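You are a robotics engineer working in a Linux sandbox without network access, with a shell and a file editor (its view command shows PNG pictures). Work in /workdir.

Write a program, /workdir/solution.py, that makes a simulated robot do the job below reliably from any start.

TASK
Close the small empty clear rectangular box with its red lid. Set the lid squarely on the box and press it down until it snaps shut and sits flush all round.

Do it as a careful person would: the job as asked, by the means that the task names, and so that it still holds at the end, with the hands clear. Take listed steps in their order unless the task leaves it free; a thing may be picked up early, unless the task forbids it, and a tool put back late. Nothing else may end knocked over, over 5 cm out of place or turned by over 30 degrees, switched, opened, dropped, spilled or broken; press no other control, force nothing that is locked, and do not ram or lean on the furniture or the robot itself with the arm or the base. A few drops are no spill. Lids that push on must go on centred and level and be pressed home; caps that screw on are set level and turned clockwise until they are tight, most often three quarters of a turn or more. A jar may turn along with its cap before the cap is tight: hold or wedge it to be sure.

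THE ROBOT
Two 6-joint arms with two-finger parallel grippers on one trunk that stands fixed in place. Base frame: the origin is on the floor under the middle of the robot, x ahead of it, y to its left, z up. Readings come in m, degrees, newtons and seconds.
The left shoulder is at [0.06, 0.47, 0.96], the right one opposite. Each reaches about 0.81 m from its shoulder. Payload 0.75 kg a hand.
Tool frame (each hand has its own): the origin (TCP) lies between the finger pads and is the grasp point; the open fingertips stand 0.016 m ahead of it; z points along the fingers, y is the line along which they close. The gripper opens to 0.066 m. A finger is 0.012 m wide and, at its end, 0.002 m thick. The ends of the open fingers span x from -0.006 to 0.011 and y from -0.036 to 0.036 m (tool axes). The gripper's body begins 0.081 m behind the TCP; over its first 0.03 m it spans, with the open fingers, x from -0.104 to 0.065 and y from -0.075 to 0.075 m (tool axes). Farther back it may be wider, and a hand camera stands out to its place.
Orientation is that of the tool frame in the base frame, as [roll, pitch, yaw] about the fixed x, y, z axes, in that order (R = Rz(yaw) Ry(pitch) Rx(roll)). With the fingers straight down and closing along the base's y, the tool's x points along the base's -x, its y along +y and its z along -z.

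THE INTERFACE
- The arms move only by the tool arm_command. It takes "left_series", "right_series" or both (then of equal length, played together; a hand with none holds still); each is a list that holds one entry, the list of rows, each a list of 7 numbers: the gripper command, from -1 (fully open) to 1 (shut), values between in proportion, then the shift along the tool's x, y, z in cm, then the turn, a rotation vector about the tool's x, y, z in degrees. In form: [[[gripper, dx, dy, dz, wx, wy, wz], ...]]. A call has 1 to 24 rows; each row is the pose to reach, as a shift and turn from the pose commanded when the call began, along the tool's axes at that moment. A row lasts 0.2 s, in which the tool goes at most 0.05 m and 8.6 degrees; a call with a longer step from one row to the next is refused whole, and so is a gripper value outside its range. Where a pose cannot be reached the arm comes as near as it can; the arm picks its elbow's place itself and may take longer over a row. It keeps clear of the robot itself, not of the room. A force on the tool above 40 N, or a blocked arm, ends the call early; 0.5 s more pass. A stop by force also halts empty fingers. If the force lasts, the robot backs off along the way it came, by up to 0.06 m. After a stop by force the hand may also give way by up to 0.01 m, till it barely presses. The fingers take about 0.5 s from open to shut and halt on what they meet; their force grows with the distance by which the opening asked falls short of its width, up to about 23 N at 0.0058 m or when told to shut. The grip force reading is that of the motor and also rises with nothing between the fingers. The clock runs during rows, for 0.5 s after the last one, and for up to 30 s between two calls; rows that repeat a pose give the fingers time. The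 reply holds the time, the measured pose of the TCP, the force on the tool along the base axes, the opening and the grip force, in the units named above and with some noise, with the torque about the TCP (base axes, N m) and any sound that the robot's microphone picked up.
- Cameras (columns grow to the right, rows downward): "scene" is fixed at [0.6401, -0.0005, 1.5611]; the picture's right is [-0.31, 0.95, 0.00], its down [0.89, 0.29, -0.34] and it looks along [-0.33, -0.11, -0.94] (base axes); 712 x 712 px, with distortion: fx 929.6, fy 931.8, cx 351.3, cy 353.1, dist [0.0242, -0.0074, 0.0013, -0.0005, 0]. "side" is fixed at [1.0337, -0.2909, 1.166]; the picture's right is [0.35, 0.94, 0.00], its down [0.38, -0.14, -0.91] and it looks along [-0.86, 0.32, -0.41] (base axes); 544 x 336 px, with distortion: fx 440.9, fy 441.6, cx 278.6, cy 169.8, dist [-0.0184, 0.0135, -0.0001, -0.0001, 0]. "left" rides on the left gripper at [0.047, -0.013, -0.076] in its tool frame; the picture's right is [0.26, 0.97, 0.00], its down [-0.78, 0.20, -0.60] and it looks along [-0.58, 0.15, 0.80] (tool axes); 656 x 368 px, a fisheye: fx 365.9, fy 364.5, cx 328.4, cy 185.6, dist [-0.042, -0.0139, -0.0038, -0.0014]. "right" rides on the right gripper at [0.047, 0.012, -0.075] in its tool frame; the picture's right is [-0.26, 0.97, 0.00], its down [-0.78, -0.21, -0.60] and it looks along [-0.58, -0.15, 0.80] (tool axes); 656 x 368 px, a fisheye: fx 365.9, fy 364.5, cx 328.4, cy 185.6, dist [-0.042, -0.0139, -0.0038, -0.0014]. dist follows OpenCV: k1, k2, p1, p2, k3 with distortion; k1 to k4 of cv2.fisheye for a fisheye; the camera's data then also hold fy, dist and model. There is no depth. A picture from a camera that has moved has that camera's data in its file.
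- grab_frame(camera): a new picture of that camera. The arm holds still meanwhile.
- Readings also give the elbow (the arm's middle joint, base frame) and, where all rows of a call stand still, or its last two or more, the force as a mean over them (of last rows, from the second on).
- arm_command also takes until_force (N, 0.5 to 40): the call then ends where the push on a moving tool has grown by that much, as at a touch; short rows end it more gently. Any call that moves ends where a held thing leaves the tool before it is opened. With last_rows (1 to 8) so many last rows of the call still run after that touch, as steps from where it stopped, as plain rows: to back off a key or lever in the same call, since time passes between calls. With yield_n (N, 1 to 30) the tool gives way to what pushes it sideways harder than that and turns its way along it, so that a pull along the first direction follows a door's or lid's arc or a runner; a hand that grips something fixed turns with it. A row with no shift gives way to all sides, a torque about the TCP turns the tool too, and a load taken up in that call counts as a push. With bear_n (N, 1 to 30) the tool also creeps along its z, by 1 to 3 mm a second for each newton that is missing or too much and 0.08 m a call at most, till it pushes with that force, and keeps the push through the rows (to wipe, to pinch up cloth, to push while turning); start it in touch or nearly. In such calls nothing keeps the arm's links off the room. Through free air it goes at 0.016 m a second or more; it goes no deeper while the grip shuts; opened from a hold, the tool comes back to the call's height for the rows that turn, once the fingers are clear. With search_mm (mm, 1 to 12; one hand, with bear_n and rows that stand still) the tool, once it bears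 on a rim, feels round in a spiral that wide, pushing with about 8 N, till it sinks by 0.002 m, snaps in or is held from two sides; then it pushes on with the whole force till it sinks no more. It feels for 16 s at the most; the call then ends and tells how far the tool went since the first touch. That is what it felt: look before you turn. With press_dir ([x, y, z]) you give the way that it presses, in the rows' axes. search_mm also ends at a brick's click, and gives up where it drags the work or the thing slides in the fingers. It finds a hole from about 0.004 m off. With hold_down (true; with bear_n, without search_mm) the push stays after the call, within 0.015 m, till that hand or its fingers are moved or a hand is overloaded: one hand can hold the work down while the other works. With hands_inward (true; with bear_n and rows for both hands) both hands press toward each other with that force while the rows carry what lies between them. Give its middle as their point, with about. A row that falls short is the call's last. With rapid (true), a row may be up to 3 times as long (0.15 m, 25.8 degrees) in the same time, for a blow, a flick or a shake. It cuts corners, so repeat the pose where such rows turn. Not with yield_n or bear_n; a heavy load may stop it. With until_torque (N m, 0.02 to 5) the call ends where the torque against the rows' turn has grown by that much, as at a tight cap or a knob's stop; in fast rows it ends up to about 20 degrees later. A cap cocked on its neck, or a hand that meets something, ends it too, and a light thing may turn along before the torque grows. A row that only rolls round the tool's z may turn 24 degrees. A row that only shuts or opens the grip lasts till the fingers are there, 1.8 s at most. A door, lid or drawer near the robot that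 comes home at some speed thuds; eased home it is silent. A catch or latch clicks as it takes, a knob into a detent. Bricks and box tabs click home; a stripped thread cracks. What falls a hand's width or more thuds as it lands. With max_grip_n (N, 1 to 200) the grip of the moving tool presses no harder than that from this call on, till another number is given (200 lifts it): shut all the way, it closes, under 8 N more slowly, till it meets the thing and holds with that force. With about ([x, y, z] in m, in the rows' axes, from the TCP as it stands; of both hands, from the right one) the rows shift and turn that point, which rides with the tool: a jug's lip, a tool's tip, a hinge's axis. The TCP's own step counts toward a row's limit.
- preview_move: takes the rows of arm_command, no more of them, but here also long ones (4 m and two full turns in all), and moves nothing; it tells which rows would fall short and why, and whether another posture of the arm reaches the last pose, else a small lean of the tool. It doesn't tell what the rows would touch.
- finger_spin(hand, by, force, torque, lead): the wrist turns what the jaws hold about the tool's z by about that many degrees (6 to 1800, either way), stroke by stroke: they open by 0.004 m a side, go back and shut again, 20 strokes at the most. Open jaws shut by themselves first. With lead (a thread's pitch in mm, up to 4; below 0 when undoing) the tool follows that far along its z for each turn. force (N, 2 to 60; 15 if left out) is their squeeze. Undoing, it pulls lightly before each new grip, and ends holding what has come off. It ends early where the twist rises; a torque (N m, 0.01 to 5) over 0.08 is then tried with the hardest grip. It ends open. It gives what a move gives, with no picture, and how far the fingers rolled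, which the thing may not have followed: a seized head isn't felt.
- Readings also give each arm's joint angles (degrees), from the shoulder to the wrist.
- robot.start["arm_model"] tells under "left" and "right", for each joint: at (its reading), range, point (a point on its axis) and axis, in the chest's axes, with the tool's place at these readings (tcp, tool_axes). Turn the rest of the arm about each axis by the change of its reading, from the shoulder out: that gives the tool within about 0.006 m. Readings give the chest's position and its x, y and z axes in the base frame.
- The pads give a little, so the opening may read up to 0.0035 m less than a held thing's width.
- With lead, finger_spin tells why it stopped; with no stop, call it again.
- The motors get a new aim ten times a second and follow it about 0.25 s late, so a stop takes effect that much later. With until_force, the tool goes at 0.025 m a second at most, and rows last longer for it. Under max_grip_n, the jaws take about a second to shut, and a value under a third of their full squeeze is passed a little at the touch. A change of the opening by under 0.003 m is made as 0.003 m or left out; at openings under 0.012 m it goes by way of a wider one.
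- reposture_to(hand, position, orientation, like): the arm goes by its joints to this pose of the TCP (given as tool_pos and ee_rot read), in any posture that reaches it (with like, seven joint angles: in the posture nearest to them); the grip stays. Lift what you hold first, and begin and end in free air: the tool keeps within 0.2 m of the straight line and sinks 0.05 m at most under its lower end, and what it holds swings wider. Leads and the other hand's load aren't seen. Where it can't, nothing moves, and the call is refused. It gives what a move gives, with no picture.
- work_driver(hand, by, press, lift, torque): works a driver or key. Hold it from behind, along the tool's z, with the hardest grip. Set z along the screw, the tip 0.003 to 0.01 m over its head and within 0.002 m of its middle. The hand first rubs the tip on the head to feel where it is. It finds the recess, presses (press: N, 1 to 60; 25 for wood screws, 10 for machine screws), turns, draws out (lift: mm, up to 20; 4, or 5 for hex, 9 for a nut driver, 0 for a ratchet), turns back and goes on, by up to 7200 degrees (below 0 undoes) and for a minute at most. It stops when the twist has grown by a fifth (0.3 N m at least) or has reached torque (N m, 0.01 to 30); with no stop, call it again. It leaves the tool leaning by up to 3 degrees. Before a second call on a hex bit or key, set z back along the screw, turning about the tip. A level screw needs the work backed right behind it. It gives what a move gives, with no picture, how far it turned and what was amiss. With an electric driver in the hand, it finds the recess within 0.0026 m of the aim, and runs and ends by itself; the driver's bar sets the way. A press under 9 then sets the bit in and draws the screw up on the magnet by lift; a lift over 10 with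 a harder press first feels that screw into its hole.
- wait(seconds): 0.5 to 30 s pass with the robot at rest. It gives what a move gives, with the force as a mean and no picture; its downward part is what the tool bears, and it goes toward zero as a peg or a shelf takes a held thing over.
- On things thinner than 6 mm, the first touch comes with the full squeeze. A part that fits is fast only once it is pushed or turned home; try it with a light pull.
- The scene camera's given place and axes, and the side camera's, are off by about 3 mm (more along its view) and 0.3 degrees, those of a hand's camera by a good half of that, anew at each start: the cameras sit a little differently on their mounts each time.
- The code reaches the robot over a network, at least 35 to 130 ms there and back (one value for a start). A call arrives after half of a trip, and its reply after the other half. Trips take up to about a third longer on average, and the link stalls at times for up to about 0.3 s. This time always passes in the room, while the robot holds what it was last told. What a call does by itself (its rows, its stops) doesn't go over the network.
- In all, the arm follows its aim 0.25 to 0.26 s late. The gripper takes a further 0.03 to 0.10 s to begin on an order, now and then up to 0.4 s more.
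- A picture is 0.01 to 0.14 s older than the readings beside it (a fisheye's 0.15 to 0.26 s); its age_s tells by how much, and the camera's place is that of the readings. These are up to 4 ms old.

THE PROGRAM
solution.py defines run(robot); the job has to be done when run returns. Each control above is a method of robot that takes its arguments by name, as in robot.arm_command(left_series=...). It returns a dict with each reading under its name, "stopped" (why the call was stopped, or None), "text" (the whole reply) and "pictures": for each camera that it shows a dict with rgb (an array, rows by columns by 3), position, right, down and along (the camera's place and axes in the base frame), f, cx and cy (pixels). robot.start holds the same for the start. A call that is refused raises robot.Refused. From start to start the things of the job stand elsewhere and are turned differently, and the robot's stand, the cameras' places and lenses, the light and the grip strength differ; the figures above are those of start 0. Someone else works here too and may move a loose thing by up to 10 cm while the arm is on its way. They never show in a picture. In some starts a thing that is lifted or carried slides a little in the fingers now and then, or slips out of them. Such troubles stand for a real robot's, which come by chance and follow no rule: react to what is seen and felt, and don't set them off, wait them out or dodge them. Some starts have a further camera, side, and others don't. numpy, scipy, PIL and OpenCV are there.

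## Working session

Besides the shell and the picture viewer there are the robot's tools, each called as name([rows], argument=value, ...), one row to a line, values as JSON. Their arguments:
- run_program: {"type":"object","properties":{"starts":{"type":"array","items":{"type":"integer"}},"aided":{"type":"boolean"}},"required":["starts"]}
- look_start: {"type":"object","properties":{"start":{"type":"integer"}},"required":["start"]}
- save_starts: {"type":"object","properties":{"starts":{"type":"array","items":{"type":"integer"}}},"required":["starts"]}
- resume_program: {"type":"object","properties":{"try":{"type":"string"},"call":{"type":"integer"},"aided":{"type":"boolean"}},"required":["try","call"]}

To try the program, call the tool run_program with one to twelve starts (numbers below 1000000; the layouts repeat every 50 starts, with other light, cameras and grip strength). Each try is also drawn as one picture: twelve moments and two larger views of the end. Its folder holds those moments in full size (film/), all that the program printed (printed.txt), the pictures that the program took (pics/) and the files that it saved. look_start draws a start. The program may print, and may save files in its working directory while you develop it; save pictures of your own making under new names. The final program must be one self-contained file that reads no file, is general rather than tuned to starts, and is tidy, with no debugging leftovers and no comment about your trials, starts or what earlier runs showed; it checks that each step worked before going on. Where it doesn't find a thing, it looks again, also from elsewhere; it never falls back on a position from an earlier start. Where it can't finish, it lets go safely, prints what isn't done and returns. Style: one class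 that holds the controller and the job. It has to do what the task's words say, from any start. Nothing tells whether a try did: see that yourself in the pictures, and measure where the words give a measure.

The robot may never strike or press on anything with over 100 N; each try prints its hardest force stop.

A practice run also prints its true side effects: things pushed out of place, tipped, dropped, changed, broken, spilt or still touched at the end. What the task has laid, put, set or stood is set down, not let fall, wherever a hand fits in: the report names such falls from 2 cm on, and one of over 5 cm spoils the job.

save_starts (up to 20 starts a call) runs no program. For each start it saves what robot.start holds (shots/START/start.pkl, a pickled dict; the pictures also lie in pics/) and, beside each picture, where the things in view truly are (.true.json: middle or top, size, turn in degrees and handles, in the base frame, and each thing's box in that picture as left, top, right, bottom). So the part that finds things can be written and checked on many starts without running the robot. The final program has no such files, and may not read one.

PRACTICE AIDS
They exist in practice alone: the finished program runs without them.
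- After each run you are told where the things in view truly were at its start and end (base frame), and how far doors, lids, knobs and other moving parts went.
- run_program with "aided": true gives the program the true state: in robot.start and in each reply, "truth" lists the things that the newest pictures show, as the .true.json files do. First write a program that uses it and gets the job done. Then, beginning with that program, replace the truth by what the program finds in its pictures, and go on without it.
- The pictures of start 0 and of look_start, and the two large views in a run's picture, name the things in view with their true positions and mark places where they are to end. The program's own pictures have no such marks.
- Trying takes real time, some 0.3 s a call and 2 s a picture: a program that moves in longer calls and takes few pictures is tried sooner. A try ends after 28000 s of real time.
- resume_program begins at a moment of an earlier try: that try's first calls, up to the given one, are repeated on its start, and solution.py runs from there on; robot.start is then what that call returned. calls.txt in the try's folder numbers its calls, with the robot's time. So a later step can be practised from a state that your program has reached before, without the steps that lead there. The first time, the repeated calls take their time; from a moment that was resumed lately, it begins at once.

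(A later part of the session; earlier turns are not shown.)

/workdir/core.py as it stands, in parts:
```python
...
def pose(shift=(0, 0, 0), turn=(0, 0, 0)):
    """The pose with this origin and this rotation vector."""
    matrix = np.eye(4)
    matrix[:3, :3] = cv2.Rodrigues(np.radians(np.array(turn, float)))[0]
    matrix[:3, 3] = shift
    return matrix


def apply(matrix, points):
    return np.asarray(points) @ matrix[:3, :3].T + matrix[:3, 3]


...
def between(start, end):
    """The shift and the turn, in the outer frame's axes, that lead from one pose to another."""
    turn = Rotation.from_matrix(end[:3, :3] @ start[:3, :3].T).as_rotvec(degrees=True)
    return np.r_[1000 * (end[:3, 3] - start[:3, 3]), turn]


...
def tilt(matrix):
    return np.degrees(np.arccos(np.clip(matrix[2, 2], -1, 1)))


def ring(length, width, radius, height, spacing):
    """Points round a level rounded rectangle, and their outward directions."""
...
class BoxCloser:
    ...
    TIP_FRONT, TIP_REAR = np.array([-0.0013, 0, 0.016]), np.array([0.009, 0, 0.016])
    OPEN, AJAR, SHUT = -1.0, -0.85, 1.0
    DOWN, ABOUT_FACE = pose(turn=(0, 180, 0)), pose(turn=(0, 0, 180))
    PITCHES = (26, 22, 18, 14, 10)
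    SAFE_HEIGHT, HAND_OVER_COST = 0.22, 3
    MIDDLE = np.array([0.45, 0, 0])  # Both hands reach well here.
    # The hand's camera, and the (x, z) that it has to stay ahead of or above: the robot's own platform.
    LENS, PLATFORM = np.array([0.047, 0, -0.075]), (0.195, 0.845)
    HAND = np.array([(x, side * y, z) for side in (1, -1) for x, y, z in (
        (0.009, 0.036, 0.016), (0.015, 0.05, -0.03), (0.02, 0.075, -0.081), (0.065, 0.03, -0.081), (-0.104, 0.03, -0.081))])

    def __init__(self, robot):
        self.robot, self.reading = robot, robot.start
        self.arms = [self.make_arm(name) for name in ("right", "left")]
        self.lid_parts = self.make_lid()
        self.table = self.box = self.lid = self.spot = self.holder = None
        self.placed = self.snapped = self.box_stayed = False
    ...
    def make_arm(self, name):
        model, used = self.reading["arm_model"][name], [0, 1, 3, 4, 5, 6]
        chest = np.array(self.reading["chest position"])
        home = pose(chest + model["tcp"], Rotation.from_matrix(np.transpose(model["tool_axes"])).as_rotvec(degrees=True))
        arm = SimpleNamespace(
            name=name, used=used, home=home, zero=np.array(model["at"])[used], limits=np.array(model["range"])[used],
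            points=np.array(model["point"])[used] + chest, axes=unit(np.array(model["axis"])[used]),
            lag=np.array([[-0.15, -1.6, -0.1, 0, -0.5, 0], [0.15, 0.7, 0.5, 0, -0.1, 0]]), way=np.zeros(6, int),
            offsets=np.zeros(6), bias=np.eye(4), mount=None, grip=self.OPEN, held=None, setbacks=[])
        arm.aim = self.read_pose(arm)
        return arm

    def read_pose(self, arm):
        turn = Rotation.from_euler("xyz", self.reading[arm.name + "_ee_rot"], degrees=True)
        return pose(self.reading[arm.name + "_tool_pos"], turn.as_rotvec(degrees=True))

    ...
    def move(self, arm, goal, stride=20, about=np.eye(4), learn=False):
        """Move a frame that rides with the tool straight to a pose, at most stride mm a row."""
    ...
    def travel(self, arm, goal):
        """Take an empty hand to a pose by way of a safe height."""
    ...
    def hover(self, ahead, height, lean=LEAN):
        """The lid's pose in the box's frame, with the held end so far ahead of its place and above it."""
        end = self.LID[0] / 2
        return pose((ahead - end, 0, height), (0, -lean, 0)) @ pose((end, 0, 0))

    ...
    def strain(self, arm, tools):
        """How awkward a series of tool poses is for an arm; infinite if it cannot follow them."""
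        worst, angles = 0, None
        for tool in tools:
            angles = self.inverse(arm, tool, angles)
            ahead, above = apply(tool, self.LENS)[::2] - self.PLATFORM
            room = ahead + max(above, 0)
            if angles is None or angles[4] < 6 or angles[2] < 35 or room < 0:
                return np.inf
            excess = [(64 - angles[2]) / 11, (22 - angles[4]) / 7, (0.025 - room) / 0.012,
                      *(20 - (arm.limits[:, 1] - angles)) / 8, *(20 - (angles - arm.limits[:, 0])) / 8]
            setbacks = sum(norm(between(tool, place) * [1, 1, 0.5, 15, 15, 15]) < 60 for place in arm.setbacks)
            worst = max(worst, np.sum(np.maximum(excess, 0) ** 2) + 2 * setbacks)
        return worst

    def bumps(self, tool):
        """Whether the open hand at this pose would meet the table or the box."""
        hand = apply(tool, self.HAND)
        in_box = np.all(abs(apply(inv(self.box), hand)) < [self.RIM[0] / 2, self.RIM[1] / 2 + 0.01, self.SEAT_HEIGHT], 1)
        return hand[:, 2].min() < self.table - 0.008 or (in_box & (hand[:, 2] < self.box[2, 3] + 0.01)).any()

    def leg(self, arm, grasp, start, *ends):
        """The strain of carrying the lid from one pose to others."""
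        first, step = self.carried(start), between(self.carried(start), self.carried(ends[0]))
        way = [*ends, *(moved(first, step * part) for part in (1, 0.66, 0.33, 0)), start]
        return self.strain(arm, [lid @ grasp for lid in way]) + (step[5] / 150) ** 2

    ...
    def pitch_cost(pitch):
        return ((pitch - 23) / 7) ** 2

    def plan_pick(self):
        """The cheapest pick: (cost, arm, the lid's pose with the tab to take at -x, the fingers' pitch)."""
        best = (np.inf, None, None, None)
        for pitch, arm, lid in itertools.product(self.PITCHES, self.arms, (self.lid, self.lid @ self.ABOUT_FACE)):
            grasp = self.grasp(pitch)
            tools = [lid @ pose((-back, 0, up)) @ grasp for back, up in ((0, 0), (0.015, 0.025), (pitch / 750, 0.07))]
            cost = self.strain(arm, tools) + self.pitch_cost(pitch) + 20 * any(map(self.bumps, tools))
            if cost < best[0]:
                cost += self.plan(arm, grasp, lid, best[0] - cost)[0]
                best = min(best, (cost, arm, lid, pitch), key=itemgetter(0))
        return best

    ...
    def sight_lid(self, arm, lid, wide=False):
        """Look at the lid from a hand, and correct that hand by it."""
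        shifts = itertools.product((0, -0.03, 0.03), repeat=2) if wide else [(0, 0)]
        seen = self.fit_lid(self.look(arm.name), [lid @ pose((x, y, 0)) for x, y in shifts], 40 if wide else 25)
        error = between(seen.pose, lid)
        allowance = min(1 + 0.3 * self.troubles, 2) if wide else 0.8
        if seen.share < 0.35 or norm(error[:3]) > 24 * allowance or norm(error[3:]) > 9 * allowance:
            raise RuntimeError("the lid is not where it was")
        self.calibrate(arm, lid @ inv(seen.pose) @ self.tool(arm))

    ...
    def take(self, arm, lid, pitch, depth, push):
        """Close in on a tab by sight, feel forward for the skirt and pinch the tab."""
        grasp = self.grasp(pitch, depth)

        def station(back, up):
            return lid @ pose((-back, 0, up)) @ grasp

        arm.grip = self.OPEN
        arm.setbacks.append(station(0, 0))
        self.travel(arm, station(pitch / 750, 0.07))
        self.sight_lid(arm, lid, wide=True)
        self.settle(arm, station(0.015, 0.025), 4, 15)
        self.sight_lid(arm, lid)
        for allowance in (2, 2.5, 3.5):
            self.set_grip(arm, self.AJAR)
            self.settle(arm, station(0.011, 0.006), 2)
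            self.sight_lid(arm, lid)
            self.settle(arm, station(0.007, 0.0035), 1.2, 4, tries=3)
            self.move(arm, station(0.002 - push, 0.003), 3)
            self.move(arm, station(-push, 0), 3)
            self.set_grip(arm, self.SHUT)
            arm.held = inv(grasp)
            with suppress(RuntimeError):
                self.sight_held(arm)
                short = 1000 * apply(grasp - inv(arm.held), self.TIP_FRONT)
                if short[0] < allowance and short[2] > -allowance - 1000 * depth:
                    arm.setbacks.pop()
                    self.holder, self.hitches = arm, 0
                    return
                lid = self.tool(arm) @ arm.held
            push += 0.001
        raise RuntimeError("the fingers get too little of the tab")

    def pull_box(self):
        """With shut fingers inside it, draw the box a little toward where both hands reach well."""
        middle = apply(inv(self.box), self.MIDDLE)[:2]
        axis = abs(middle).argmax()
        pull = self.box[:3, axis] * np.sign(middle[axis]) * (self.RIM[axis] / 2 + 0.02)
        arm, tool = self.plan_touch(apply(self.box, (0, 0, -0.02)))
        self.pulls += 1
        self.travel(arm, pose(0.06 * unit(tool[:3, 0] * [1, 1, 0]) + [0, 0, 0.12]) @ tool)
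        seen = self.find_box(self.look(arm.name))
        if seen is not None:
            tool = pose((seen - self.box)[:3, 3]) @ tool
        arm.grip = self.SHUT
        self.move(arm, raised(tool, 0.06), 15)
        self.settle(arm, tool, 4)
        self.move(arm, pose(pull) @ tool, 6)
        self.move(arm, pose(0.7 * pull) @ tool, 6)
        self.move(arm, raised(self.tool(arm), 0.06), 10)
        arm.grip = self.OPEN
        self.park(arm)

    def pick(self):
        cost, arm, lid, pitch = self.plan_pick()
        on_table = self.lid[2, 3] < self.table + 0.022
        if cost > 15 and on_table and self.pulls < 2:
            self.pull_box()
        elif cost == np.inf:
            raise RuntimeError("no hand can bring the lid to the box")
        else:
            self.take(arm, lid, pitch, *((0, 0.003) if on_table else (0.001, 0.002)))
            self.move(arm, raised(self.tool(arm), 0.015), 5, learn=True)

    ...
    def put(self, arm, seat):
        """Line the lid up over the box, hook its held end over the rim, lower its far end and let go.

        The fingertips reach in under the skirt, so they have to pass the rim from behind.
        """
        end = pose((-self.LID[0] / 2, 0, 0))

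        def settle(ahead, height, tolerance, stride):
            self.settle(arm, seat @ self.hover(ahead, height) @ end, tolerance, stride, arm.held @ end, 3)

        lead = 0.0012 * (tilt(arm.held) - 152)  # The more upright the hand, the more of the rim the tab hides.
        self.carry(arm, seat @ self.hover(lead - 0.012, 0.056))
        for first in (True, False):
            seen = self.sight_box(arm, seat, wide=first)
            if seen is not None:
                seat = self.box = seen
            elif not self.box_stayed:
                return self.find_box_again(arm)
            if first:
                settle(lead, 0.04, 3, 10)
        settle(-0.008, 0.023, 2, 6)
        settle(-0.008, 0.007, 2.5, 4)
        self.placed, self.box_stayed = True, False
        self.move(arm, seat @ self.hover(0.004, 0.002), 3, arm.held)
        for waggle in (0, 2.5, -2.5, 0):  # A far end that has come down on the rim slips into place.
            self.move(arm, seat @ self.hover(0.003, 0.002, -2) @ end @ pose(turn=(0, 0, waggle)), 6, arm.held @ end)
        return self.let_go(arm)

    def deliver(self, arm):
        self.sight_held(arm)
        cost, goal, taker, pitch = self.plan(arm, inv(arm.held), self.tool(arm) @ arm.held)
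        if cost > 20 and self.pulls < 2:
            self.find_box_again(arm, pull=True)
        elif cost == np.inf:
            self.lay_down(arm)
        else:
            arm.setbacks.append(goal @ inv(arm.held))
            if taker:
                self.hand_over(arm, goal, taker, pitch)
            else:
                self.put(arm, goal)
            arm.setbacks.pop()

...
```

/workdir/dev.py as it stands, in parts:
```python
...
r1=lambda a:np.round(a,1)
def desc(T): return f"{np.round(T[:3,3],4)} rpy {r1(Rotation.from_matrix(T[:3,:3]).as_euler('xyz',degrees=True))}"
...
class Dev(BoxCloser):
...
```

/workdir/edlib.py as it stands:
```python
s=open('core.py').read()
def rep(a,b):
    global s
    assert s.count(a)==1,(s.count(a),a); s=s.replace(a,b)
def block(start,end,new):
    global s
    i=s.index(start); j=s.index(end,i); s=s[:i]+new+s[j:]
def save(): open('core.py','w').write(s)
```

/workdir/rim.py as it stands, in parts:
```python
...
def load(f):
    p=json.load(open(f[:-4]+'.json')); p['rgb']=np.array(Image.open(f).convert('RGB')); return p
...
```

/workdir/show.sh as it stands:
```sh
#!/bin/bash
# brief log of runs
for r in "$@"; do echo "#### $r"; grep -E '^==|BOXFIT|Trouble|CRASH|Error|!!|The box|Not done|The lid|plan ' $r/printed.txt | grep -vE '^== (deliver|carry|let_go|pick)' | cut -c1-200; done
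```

```bash
cd /workdir && ./show.sh runs/024_start14 runs/024_start7 runs/024_start25 runs/024_start28; cat t23.py
```

```text
#### runs/024_start14
== survey call 0 t 0.0
  plan inf 5.0 s
== pull_box call 3 t 6.8
== survey call 13 t 37.9
  plan 15.6 right [ 0.3442 -0.0968  0.7226] rpy [   0.     0.  -179.7] 10 4.5 s
== pull_box call 14 t 37.9
== survey call 24 t 68.4
  plan 12.0 right [ 0.3441 -0.0968  0.7226] rpy [   0.     0.  -179.7] 10 1.7 s
== take call 25 t 68.4 right [ 0.3441 -0.0968  0.7226] rpy [   0.     0.  -179.7] 10 0 0.003
== hand_over call 43 t 99.0 right [ 0.3712 -0.0195  0.8346] rpy [  0. -10. 140.] left 22
== take call 49 t 109.1 left [ 0.3712 -0.0195  0.8334] rpy [ -0.    9.9 -39.9] 22 0.001 0.0015
== put call 73 t 145.6 left [0.4057 0.0724 0.7646] rpy [  0.   0. -18.]
  BOXFIT left wide share 0.95 d [-1.4 -0.3  2.   0.2  0.4  0.5] rel [ -7.7   0.2  66.5  -0.2 -10.5  -0. ] true [-8.5  0.5 68.5] yaw 0.0 tilt 10
  BOXFIT left near share 0.93 d [ 0.4 -0.6  0.6 -0.2 -0.6 -0. ] rel [ 5.9  0.2 51.7  0.3 -8.2  0.1] true [ 4.1  0.3 52.5] yaw 0.0 tilt 10
== survey call 92 t 175.7
== press call 95 t 181.5
   !! 106 heard: snap
== survey call 107 t 202.6
The box is shut.
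#### runs/024_start7
== survey call 0 t 0.0
  plan 10.5 right [ 0.3544 -0.1032  0.7292] rpy [  0.    0.  179.7] 10 1.5 s
== take call 3 t 6.1 right [ 0.3544 -0.1032  0.7292] rpy [  0.    0.  179.7] 10 0 0.003
== put call 21 t 37.4 right [0.3477 0.1085 0.7712] rpy [ 0.   0.  73.4]
  BOXFIT right wide share 0.92 d [-0.3 -1.4  8.2 -0.7 -0.6 -0.9] rel [  7.5  -4.   55.2   1.2 -10.9   0.2] true [ 3.5 -1.  66.5] yaw -1.0 tilt 10
  BOXFIT right near share 0.97 d [ 0.1 -0.  -1.  -0.4  0.1 -0.4] rel [ 18.7   0.   55.8   0.  -10.8   0.6] true [14.9  2.7 56.5] yaw -1.0 tilt 9
== survey call 45 t 79.1
== press call 48 t 85.8
   !! 59 heard: snap
== survey call 60 t 106.9
The box is shut.
#### runs/024_start25
== survey call 0 t 0.0
  plan 9.2 right [ 0.3492 -0.1042  0.7242] rpy [   0.     0.  -179.9] 10 1.2 s
== take call 3 t 5.8 right [ 0.3492 -0.1042  0.7242] rpy [   0.     0.  -179.9] 10 0 0.003
== put call 20 t 34.9 right [0.3511 0.094  0.7662] rpy [ 0.  0. 35.]
  BOXFIT right wide share 0.98 d [ 3.  -1.  -0.  -0.6 -1.1  0.9] rel [ 9.1 -3.  69.6  3.2 -9.9 -0.3] true [ 3.  -1.  73.5] yaw 0.0 tilt 11
  BOXFIT right near share 0.95 d [ 0.5  0.3 -0.3  0.1  0.4 -0. ] rel [ 19.6   2.1  55.3  -0.9 -10.3   0.1] true [15.4  2.5 59.5] yaw 1.0 tilt 11
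== survey call 46 t 80.7
== press call 49 t 87.3
   !! 58 heard: snap
== survey call 59 t 104.9
The box is shut.
#### runs/024_start28
== survey call 0 t 0.0
  plan 9.6 right [ 0.5318 -0.1082  0.7304] rpy [ 0.  0. 45.] 18 6.2 s
== take call 3 t 5.8 right [ 0.5318 -0.1082  0.7304] rpy [ 0.  0. 45.] 18 0 0.003
== hand_over call 18 t 34.3 right [0.45   0.     0.8424] rpy [  0. -10. 100.] left 10
== take call 28 t 49.5 left [0.4499 0.0006 0.8418] rpy [  0.1   9.7 -80. ] 10 0.001 0.0015
== put call 48 t 79.8 left [0.4148 0.1848 0.7724] rpy [  0.    0.  -41.6]
  BOXFIT left wide share 0.88 d [ 2.3 -0.4  1.4  1.   2.7 -0.2] rel [ -0.3  -3.2  69.    2.  -15.6   0.3] true [ 4.2 -1.6 68.5] yaw 0.0 tilt 10
  BOXFIT left near share 0.90 d [-0.1  0.7 -0.9  0.2  0.2  0.3] rel [ 20.4  -0.7  57.2  -0.3 -10.7  -0.1] true [22.   0.8 52.5] yaw 0.0 tilt 7
== survey call 70 t 114.5
== press call 73 t 119.2
   !! 81 heard: snap
== survey call 82 t 135.1
The box is shut.
from dev import *; from t5 import things
class R:
    Refused=Exception
    def __init__(s,d): s.start=d
for s in range(30):
    d=pickle.load(open(f'shots/{s}/start.pkl','rb')); b=BoxCloser(R(d)); th=things(s)
    L=pose([*th['lid']['centre'][:2],0.73],[0,0,th['lid']['yaw']]); B=pose([*th['sample box']['centre'][:2],0.772],[0,0,th['sample box']['yaw']])
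    b.table=0.72; b.lid,b.box=L,B
    t0=time.time(); C,arm,l,pitch=b.plan_pick(); t0=time.time()-t0
    if arm is None: print(s,'none',round(t0,1)); continue
    c,g,tk,p2=b.plan(arm,b.grasp(pitch),l)
    hd=lambda T:round(np.degrees(np.arctan2(T[1,0],T[0,0])))
    print(s,'lid',L[:2,3],hd(l),'box',B[:2,3],hd(B),'C',round(C,1),f'{t0:.1f}s',arm.name,pitch,round(c,1),'->',hd(g),tk and (tk.name,p2,np.round(g[:2,3],2)),'side' in d['pictures'])
```

```bash
cd /workdir && cp core.py core_v4.py && cat > ed10.py <<'EOF'
from edlib import *
block('''    HAND = np.array([(x, side''','''    def __init__''','''    # Points up the front and rear edges of both fingers when they are ajar, the four tips first.
    FINGERS = np.array([(x + run * dx, side * (0.03 + run * dy), 0.016 - run) for run in np.arange(0, 0.06, 0.005)
                        for x, dx, dy in ((-0.0013, -0.18, 0), (0.009, 0.235, 0.32)) for side in (1, -1)])

''')
rep("held=None, setbacks=[])","held=None, setbacks=[], knocks=[])")
rep('''                arm.aim = self.read_pose(arm)
                raise RuntimeError(f"the {arm.name} arm was''','''                arm.aim = self.read_pose(arm)
                if "left the tool" not in self.reading["stopped"]:
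                    arm.knocks.append(aims[-1])
                raise RuntimeError(f"the {arm.name} arm was''')
rep('''            setbacks = sum(norm(between(tool, place) * [1, 1, 0.5, 15, 15, 15]) < 60 for place in arm.setbacks)
            worst = max(worst, np.sum(np.maximum(excess, 0) ** 2) + 2 * setbacks)
        return worst
''','''            setbacks = sum(norm(between(tool, place) * [1, 1, 0.5, 15, 15, 15]) < 60 for place in arm.setbacks)
            knocks = sum(norm(between(tool, place) * [1, 1, 0.5, 2, 2, 2]) < 70 for place in arm.knocks)
            worst = max(worst, np.sum(np.maximum(excess, 0) ** 2) + 2 * setbacks + 40 * knocks)
        return worst if worst < 80 else np.inf
''')
block('''    def bumps(self''','''    def leg(self''','''    def grasp_depth(self, lid, pitch):
        """How deep the fingertips may go at a tab without meeting the table that the lid rests on."""
        lowest = apply(lid, np.vstack(self.lid_parts))[:, 2].min()
        floor = lowest if lowest < self.table + 0.02 else self.table
        return min(0.001 * (tilt(lid) > 0), apply(lid @ self.grasp(pitch), self.FINGERS[:4])[:, 2].min() - floor)

    def gap_to_box(self, tool):
        """How far the fingers at this pose stay from the box's rim and the walls below it."""
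        gaps = apply(inv(self.box) @ tool, self.FINGERS)[:, None] - ring(*self.RIM, self.RIM_HEIGHT, 0.004)[0]
        return norm(np.maximum(gaps, [-1, -1, 0]), axis=2).min() - self.BEAD[1]

''')
rep('''            grasp = self.grasp(pitch)
            tools = [lid @ pose((-back, 0, up)) @ grasp for back, up in ((0, 0), (0.015, 0.025), (pitch / 750, 0.07))]
            cost = self.strain(arm, tools) + self.pitch_cost(pitch) + 20 * any(map(self.bumps, tools))
''','''            depth = self.grasp_depth(lid, pitch)
            grasp, way = self.grasp(pitch, depth), ((0, 0), (0.011, 0.006), (0.015, 0.025), (pitch / 750, 0.07))
            tools = [lid @ pose((-back, 0, up)) @ grasp for back, up in way]
            excess = [-depth / 0.0012, (0.005 - min(map(self.gap_to_box, tools))) / 0.002, (150 - tilt(tools[0])) / 5]
            cost = self.strain(arm, tools) + self.pitch_cost(pitch) + np.sum(np.maximum(excess, 0) ** 2)
''')
rep('''        allowance = min(1 + 0.3 * self.troubles, 2) if wide else 0.8
        if seen.share < 0.35 or norm(error[:3]) > 24 * allowance or norm(error[3:]) > 9 * allowance:''',
'''        allowance = min(1 + 0.5 * self.troubles, 2) if wide else 0.7
        if seen.share < 0.35 or norm(error[:3]) > 28 * allowance or norm(error[3:]) > 11 * allowance:''')
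rep('''        arm.setbacks.append(station(0, 0))
        self.travel(arm, station(pitch / 750, 0.07))
        self.sight_lid(arm, lid, wide=True)
''','''        self.travel(arm, station(pitch / 750, 0.07))
        self.sight_lid(arm, lid, wide=True)
        arm.setbacks.append(station(0, 0))
''')
rep("short[2] > -allowance - 1000 * depth:","short[2] > -allowance - 1000 * max(depth, 0):")
rep('''        on_table = self.lid[2, 3] < self.table + 0.022
        if cost > 15 and on_table and self.pulls < 2:''','''        lies_flat = tilt(self.lid) == 0 and self.lid[2, 3] < self.table + 0.022
        if lies_flat and self.worth_a_pull(cost):''')
rep('''            self.take(arm, lid, pitch, *((0, 0.003) if on_table else (0.001, 0.002)))''','''            self.take(arm, lid, pitch, self.grasp_depth(lid, pitch), 0.003 if lies_flat else 0.002)''')
rep('''        if cost > 20 and self.pulls < 2:''','''        if self.worth_a_pull(cost - 5):''')
rep('''    def pull_box(self):''','''    def worth_a_pull(self, cost):
        return self.pulls < 2 and cost > 15 + 20 * self.pulls

    def pull_box(self):''')
rep('''        for waggle in (0, 2.5, -2.5, 0):  # A far end that has come down on the rim slips into place.
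            self.move(arm, seat @ self.hover(0.003, 0.002, -2) @ end @ pose(turn=(0, 0, waggle)), 6, arm.held @ end)
''','''        for step, waggle in enumerate((0, 2.5, -2.5, 0)):  # A far end that has come down on the rim slips into place.
            goal = seat @ self.hover(0.004 + 0.001 * step, 0.002, -2) @ end @ pose(turn=(0, 0, waggle))
            self.move(arm, goal, 6, arm.held @ end, learn=not step)
''')
save()
EOF
python3 ed10.py && cat > t34.py <<'EOF'
from dev import *; from t5 import things
class R:
    Refused=Exception
    def __init__(s,d): s.start=d
d=pickle.load(open('shots/17/start.pkl','rb'))
def P(x,rpy): return pose(x,Rotation.from_euler('xyz',rpy,degrees=True).as_rotvec(degrees=True))
for L in (P([0.4374,-0.0145,0.7613],[11.9,-25.1,86.9]),P([0.442,0.0028,0.7619],[11.3,-19.5,99.7]),P([0.4522,0.0228,0.7619],[-13.4,17,-65]),P([0.4663,0.0581,0.7567],[-40.7,0.4,-75])):
    b=BoxCloser(R(d)); b.table=0.7163; b.box=P([0.3651,0.0941,0.7683],[0,0,125.5]); b.lid=L
    C,arm,l,pitch=b.plan_pick(); print(round(C,1),arm and arm.name,l is not None and desc(l),pitch)
    for l in (L,L@b.ABOUT_FACE):
        for p in (26,18,10):
            dp=b.grasp_depth(l,p); g=b.grasp(p,dp); tools=[l@pose((-k,0,u))@g for k,u in ((0,0),(0.011,0.006),(0.015,0.025),(p/750,0.07))]
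            print('   ',desc(l),p,'depth',round(dp*1000,1),'gap',r1([1000*b.gap_to_box(t) for t in tools]),'tilt',round(180-tilt(tools[0])),[round(b.strain(a,tools),1) for a in b.arms])
EOF
python3 t34.py; python3 t23.py
```

```text
17.5 right [ 0.4374 -0.0145  0.7613] rpy [ 11.9 -25.1  86.9] 10
    [ 0.4374 -0.0145  0.7613] rpy [ 11.9 -25.1  86.9] 26 depth -2.7 gap [ 99.7 112.1 124.2 161.9] tilt 52 [np.float64(0.1), inf]
    [ 0.4374 -0.0145  0.7613] rpy [ 11.9 -25.1  86.9] 18 depth -2.8 gap [101.  113.4 125.5 153.9] tilt 45 [np.float64(0.0), inf]
    [ 0.4374 -0.0145  0.7613] rpy [ 11.9 -25.1  86.9] 10 depth -2.4 gap [102.2 114.6 126.7 146. ] tilt 37 [np.float64(0.0), inf]
    [ 0.4374 -0.0145  0.7613] rpy [-11.9  25.1 -93.1] 26 depth 1.0 gap [25.5 30.7 48.1 94.6] tilt 11 [inf, inf]
    [ 0.4374 -0.0145  0.7613] rpy [-11.9  25.1 -93.1] 18 depth 1.0 gap [26.  31.8 49.3 90.6] tilt 13 [inf, inf]
    [ 0.4374 -0.0145  0.7613] rpy [-11.9  25.1 -93.1] 10 depth 1.0 gap [27.1 33.4 50.1 86.4] tilt 19 [inf, inf]
11.2 left [0.442  0.0028 0.7619] rpy [-11.3  19.5 -80.3] 26
    [0.442  0.0028 0.7619] rpy [ 11.3 -19.5  99.7] 26 depth -2.3 gap [ 96.6 108.9 119.4 154.7] tilt 47 [np.float64(1.2), inf]
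    [0.442  0.0028 0.7619] rpy [ 11.3 -19.5  99.7] 18 depth -2.2 gap [ 97.9 110.2 120.7 146.6] tilt 39 [np.float64(1.0), inf]
    [0.442  0.0028 0.7619] rpy [ 11.3 -19.5  99.7] 10 depth -1.6 gap [ 99.1 111.4 122.  138.4] tilt 32 [np.float64(1.0), inf]
    [0.442  0.0028 0.7619] rpy [-11.3  19.5 -80.3] 26 depth 1.0 gap [23.9 26.1 41.2 86.3] tilt 12 [inf, np.float64(0.1)]
    [0.442  0.0028 0.7619] rpy [-11.3  19.5 -80.3] 18 depth 1.0 gap [24.  26.7 42.3 82.6] tilt 11 [inf, np.float64(3.0)]
    [0.442  0.0028 0.7619] rpy [-11.3  19.5 -80.3] 10 depth 1.0 gap [24.3 27.8 43.7 79. ] tilt 14 [inf, inf]
6.8 left [0.4522 0.0228 0.7619] rpy [-13.4  17.  -65. ] 14
    [0.4522 0.0228 0.7619] rpy [-13.4  17.  -65. ] 26 depth 1.0 gap [25.4 28.5 40.4 82.9] tilt 15 [inf, 0]
    [0.4522 0.0228 0.7619] rpy [-13.4  17.  -65. ] 18 depth 1.0 gap [25.5 29.  41.2 80.7] tilt 13 [inf, 0]
    [0.4522 0.0228 0.7619] rpy [-13.4  17.  -65. ] 10 depth 1.0 gap [25.9 29.8 41.7 77.7] tilt 15 [inf, np.float64(2.5)]
    [0.4522 0.0228 0.7619] rpy [ 13.4 -17.  115. ] 26 depth -2.3 gap [ 97.3 109.6 119.5 154.2] tilt 45 [inf, inf]
    [0.4522 0.0228 0.7619] rpy [ 13.4 -17.  115. ] 18 depth -2.2 gap [ 98.6 110.9 120.8 145.9] tilt 37 [inf, inf]
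    [0.4522 0.0228 0.7619] rpy [ 13.4 -17.  115. ] 10 depth -1.4 gap [ 99.9 112.2 122.  137.6] tilt 30 [inf, inf]
18.0 left [0.4663 0.0581 0.7567] rpy [-40.7   0.4 -75. ] 14
    [0.4663 0.0581 0.7567] rpy [-40.7   0.4 -75. ] 26 depth 1.0 gap [18.2 25.8 41.3 87.2] tilt 47 [inf, np.float64(0.6)]
    [0.4663 0.0581 0.7567] rpy [-40.7   0.4 -75. ] 18 depth 1.0 gap [18.4 26.  42.1 85.4] tilt 44 [inf, np.float64(2.2)]
    [0.4663 0.0581 0.7567] rpy [-40.7   0.4 -75. ] 10 depth 1.0 gap [19.  26.6 42.6 82.8] tilt 42 [inf, inf]
    [0.4663 0.0581 0.7567] rpy [ 40.7  -0.4 105. ] 26 depth 1.0 gap [ 71.5  83.2  92.7 131.1] tilt 47 [inf, inf]
    [0.4663 0.0581 0.7567] rpy [ 40.7  -0.4 105. ] 18 depth 1.0 gap [ 72.9  84.6  94.  123.5] tilt 44 [inf, inf]
    [0.4663 0.0581 0.7567] rpy [ 40.7  -0.4 105. ] 10 depth 1.0 gap [ 74.4  86.1  95.4 116.5] tilt 42 [inf, inf]
0 lid [ 0.601 -0.177] 45 box [ 0.519 -0.037] -63 C 3.2 1.9s right 22 3.1 -> 80 ('left', 22, array([0.45, 0.  ])) True
1 lid [ 0.53  -0.177] 45 box [ 0.439 -0.046] 126 C 2.0 0.1s right 18 1.4 -> 126 None True
2 lid [ 0.46  -0.177] 45 box [0.453 0.059] -142 C 2.2 0.4s right 14 0.3 -> 38 None True
3 lid [ 0.53  -0.177] 45 box [0.397 0.04 ] -22 C 4.1 3.1s right 18 3.5 -> 100 ('left', 22, array([ 0.47, -0.08])) True
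4 lid [ 0.53  -0.177] 45 box [0.434 0.05 ] 34 C 0.7 0.4s right 18 0.1 -> 34 None True
5 lid [ 0.495 -0.141] 45 box [ 0.396 -0.027] -31 C 3.4 1.4s right 18 2.5 -> -31 None True
6 lid [ 0.53  -0.177] 45 box [0.438 0.038] 132 C 5.8 4.7s right 18 5.2 -> 80 ('left', 14, array([0.45, 0.  ])) True
7 lid [ 0.35 -0.1 ] 180 box [0.346 0.11 ] -106 C 10.2 0.7s right 10 4.9 -> 74 None True
8 lid [ 0.53  -0.177] 45 box [0.395 0.025] -36 C 4.7 4.6s right 18 4.2 -> 100 ('left', 18, array([0.41, 0.  ])) True
9 lid [ 0.495 -0.141] 45 box [0.367 0.142] 69 C 1.1 0.4s right 18 0.3 -> 69 None True
10 lid [ 0.495 -0.141] 45 box [0.346 0.156] -89 C 1.6 0.4s right 18 0.8 -> 91 None True
11 lid [ 0.53  -0.106] 45 box [0.355 0.127] -87 C 0.6 0.1s right 18 0.1 -> 93 None True
12 lid [ 0.53  -0.106] 45 box [0.371 0.052] -78 C 0.7 0.1s right 18 0.1 -> 102 None True
13 lid [ 0.53  -0.106] 45 box [0.395 0.043] -139 C 0.5 0.4s right 18 0.0 -> 41 None True
14 none 2.9
15 lid [ 0.53  -0.177] 45 box [0.419 0.07 ] 152 C 4.6 3.7s right 18 4.1 -> 100 ('left', 18, array([0.45, 0.  ])) True
16 lid [ 0.53  -0.177] 45 box [ 0.485 -0.038] 59 C 0.7 0.1s right 18 0.1 -> 59 None True
17 lid [ 0.53  -0.177] 45 box [0.37  0.093] 126 C 8.3 8.1s right 18 7.8 -> 80 ('left', 10, array([0.45, 0.  ])) True
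18 lid [ 0.495 -0.141] 45 box [0.397 0.093] 150 C 5.7 5.4s right 18 4.9 -> 120 ('left', 22, array([ 0.45, -0.04])) True
19 lid [ 0.566 -0.141] 45 box [0.465 0.116] 150 C 5.7 5.0s right 22 5.6 -> 100 ('left', 14, array([0.45, 0.  ])) True
20 lid [ 0.53  -0.177] 45 box [0.39  0.107] 179 C 4.5 3.9s right 18 4.0 -> 100 ('left', 22, array([ 0.47, -0.05])) True
21 lid [ 0.53  -0.177] 45 box [ 0.386 -0.031] -58 C 0.8 0.1s right 18 0.3 -> 122 None True
22 lid [ 0.53  -0.106] 45 box [0.415 0.105] 164 C 4.5 3.8s right 18 4.0 -> 100 ('left', 18, array([ 0.48, -0.01])) True
23 lid [ 0.53  -0.177] 45 box [0.525 0.013] 43 C 0.6 0.1s right 18 0.0 -> 43 None True
24 lid [ 0.566 -0.141] 45 box [0.416 0.078] 58 C 0.5 0.3s right 18 0.0 -> 58 None True
25 lid [ 0.35 -0.1 ] 180 box [0.354 0.097] 35 C 10.6 0.9s right 10 5.3 -> 35 None True
26 lid [ 0.566 -0.141] 45 box [0.396 0.051] -170 C 0.5 0.1s right 22 0.5 -> 10 None True
27 lid [ 0.53  -0.106] 45 box [0.359 0.059] -51 C 2.9 0.1s right 22 2.6 -> 129 None True
28 lid [ 0.53  -0.106] 45 box [0.418 0.185] -42 C 9.5 6.8s right 18 9.0 -> 100 ('left', 10, array([0.45, 0.  ])) True
29 lid [ 0.53  -0.177] 45 box [0.366 0.083] -72 C 0.7 0.1s right 18 0.2 -> 108 None True
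```

```bash
cd /workdir && cat stub.py && cat > stub.py <<'EOF'
import sys, pickle, traceback
sys.path.insert(0,'/workdir')
def run(robot):
    import dev
    resumed = robot.start['time_s'] > 0
    if resumed and 'arm_model' not in robot.start:
        robot.start['arm_model'] = pickle.load(open('/workdir/shots/17/start.pkl','rb'))['arm_model']
    d = dev.Dev(robot)
    if resumed:
        d.table, d.spot = 0.7163, dev.pose([0.526,-0.1804,0.7263],[0,0,45])
    try: d.run()
    except Exception: print('CRASH', traceback.format_exc())
EOF
cp stub.py solution.py
```

```text
import sys; sys.path.insert(0,'/workdir')
from dev import *
def run(robot):
    try: Dev(robot).run()
    except Exception as e: print('CRASH',traceback.format_exc())
    print('\n'*3000)
```

resume_program(try="024_start17", call=37, aided=true)

```text
start 17: the program ran to its end; ended at 251 s after 97 calls; force stops 0; side effects: none; picture: runs/025_start17/film.png
truly, at the start (base frame, m): sample box middle [0.37, 0.093, 0.75], turned 126.0 degrees; storage box middle [0.494, 0.416, 0.788], turned -129.0 degrees; lid middle [0.53, -0.177, 0.738], turned -135.0 degrees
truly, at the end (base frame, m): sample box middle [0.373, 0.082, 0.75], turned 126.0 degrees; storage box middle [0.494, 0.416, 0.788], turned -129.0 degrees; plastic dish middle [0.399, 0.724, 0.739], turned -135.0 degrees; cord lock middle [0.36, 0.75, 0.73], turned -125.0 degrees; lid middle [0.373, 0.082, 0.779], turned -54.0 degrees
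truly, parts that move: black cord lock plunger slides from 0 (shut) to 3 (open) mm: -0 at the start, -0 to -0 on the way, -0 at the end; kitchen scale tare button slides from 0 (shut) to 2 (open) mm: -0 at the start, -0 to -0 on the way, -0 at the end
[ 1.8 -4.5 14.4 -1.4 -1.1 -0.1] q [ 51.  31. 100.   0.  29.   1.] F [-2.1, 1.0, 19.9] gap 0.0 lag [ 0.17  0.3  -1.46 -0.09 -0.17  0.68]  box [0.372, 0.084, 0.75] 126.0 t0 lid [0.372, 0.084, 0.78] -54.0 t0
    92 l err [ 3.3 -6.9 18.4 -1.8 -1.2 -0.2] q [ 51.  31. 100.   0.  29.   1.] F [-8.1, 9.1, 19.5] gap 0.0 lag [ 0.17  0.3  -1.46 -0.09 -0.17  0.68]  box [0.373, 0.082, 0.75] 126.0 t0 lid [0.374, 0.082, 0.78] -54.0 t0
   !! 93 heard: snap
    93 l err [ 4.3 -8.2 21.3 -2.3 -1.8 -0.1] q [ 51.  31. 101.   0.  27.   1.] F [-2.7, 2.3, 22.4] gap 0.0 lag [ 0.17  0.3  -1.46 -0.09 -0.17  0.68]  box [0.374, 0.082, 0.75] 126.0 t0 lid [0.374, 0.082, 0.779] -54.0 t0
    94 l err [-2.1  0.5 -4.7  0.3  0.5 -0.2] q [51. 28. 99.  0. 36.  1.] F [-1.3, 1.6, -8.7] gap 0.0 lag [ 0.17  0.3  -1.46 -0.09 -0.17  0.68]  box [0.373, 0.082, 0.75] 126.0 t0 lid [0.373, 0.082, 0.779] -54.0 t0
== survey call 94 t 246.0
    95 l err [-0.8 -1.4 -6.2  0.3  0.3 -0.3] q [51. 19. 91.  0. 53.  1.] F [0.7, -0.2, -8.7] gap 0.066 lag [ 0.17  0.3  -1.46 -0.09 -0.17  0.68]  box [0.373, 0.082, 0.75] 126.0 t0 lid [0.373, 0.082, 0.779] -54.0 t0
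    96 l err [-0.1 -5.   0.8 -1.1 -0.6 -0.8] q [  4. -16. 115.   1.  81.   3.] F [11.7, -2.7, 1.9] gap 0.066 lag [ 0.17  0.3  -1.46 -0.09 -0.17  0.68]  box [0.373, 0.082, 0.75] 126.0 t0 lid [0.373, 0.082, 0.779] -54.0 t0
  [97] lid scene share 0.99 [0.3688 0.0822 0.7712] rpy [ -0.1  -0.  126.3] d [-1.2  0.2 -6.6  0.  -0.1  0.3]  box [0.373, 0.082, 0.75] 126.0 t0 lid [0.373, 0.082, 0.779] -54.0 t0
  [97] lid scene share 1.00 [0.3688 0.0822 0.7711] rpy [ -1.9  -0.6 126.2] d [-1.2  0.2 -6.7  1.6 -1.2  0.2]  box [0.373, 0.082, 0.75] 126.0 t0 lid [0.373, 0.082, 0.779] -54.0 t0
  [97] lid scene share 0.99 [0.3687 0.0822 0.7712] rpy [ -0.1  -0.  126.3] d [-0.  0. -0.  0. -0.  0.]  box [0.373, 0.082, 0.75] 126.0 t0 lid [0.373, 0.082, 0.779] -54.0 t0
  [97] lid scene share 1.00 [0.3688 0.0822 0.7711] rpy [ -1.9  -0.6 126.2] d [-0.   0.  -0.1  0.   0.   0. ]  box [0.373, 0.082, 0.75] 126.0 t0 lid [0.373, 0.082, 0.779] -54.0 t0
  [97] lid scene share 1.00 [0.3688 0.0822 0.7713] rpy [ -0.2  -0.  126.2] d [ 0.  0.  0.  0. -0. -0.]  box [0.373, 0.082, 0.75] 126.0 t0 lid [0.373, 0.082, 0.779] -54.0 t0
  [97] lid scene share 1.00 [0.3688 0.0822 0.7711] rpy [ -1.9  -0.6 126.1] d [ 0.  -0.  -0.   0.1 -0.  -0.1]  box [0.373, 0.082, 0.75] 126.0 t0 lid [0.373, 0.082, 0.779] -54.0 t0
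  box [0.3649 0.0806 0.7683] rpy [  0.    0.  126.2]
The lid snapped, but is not seen to sit flush.
```

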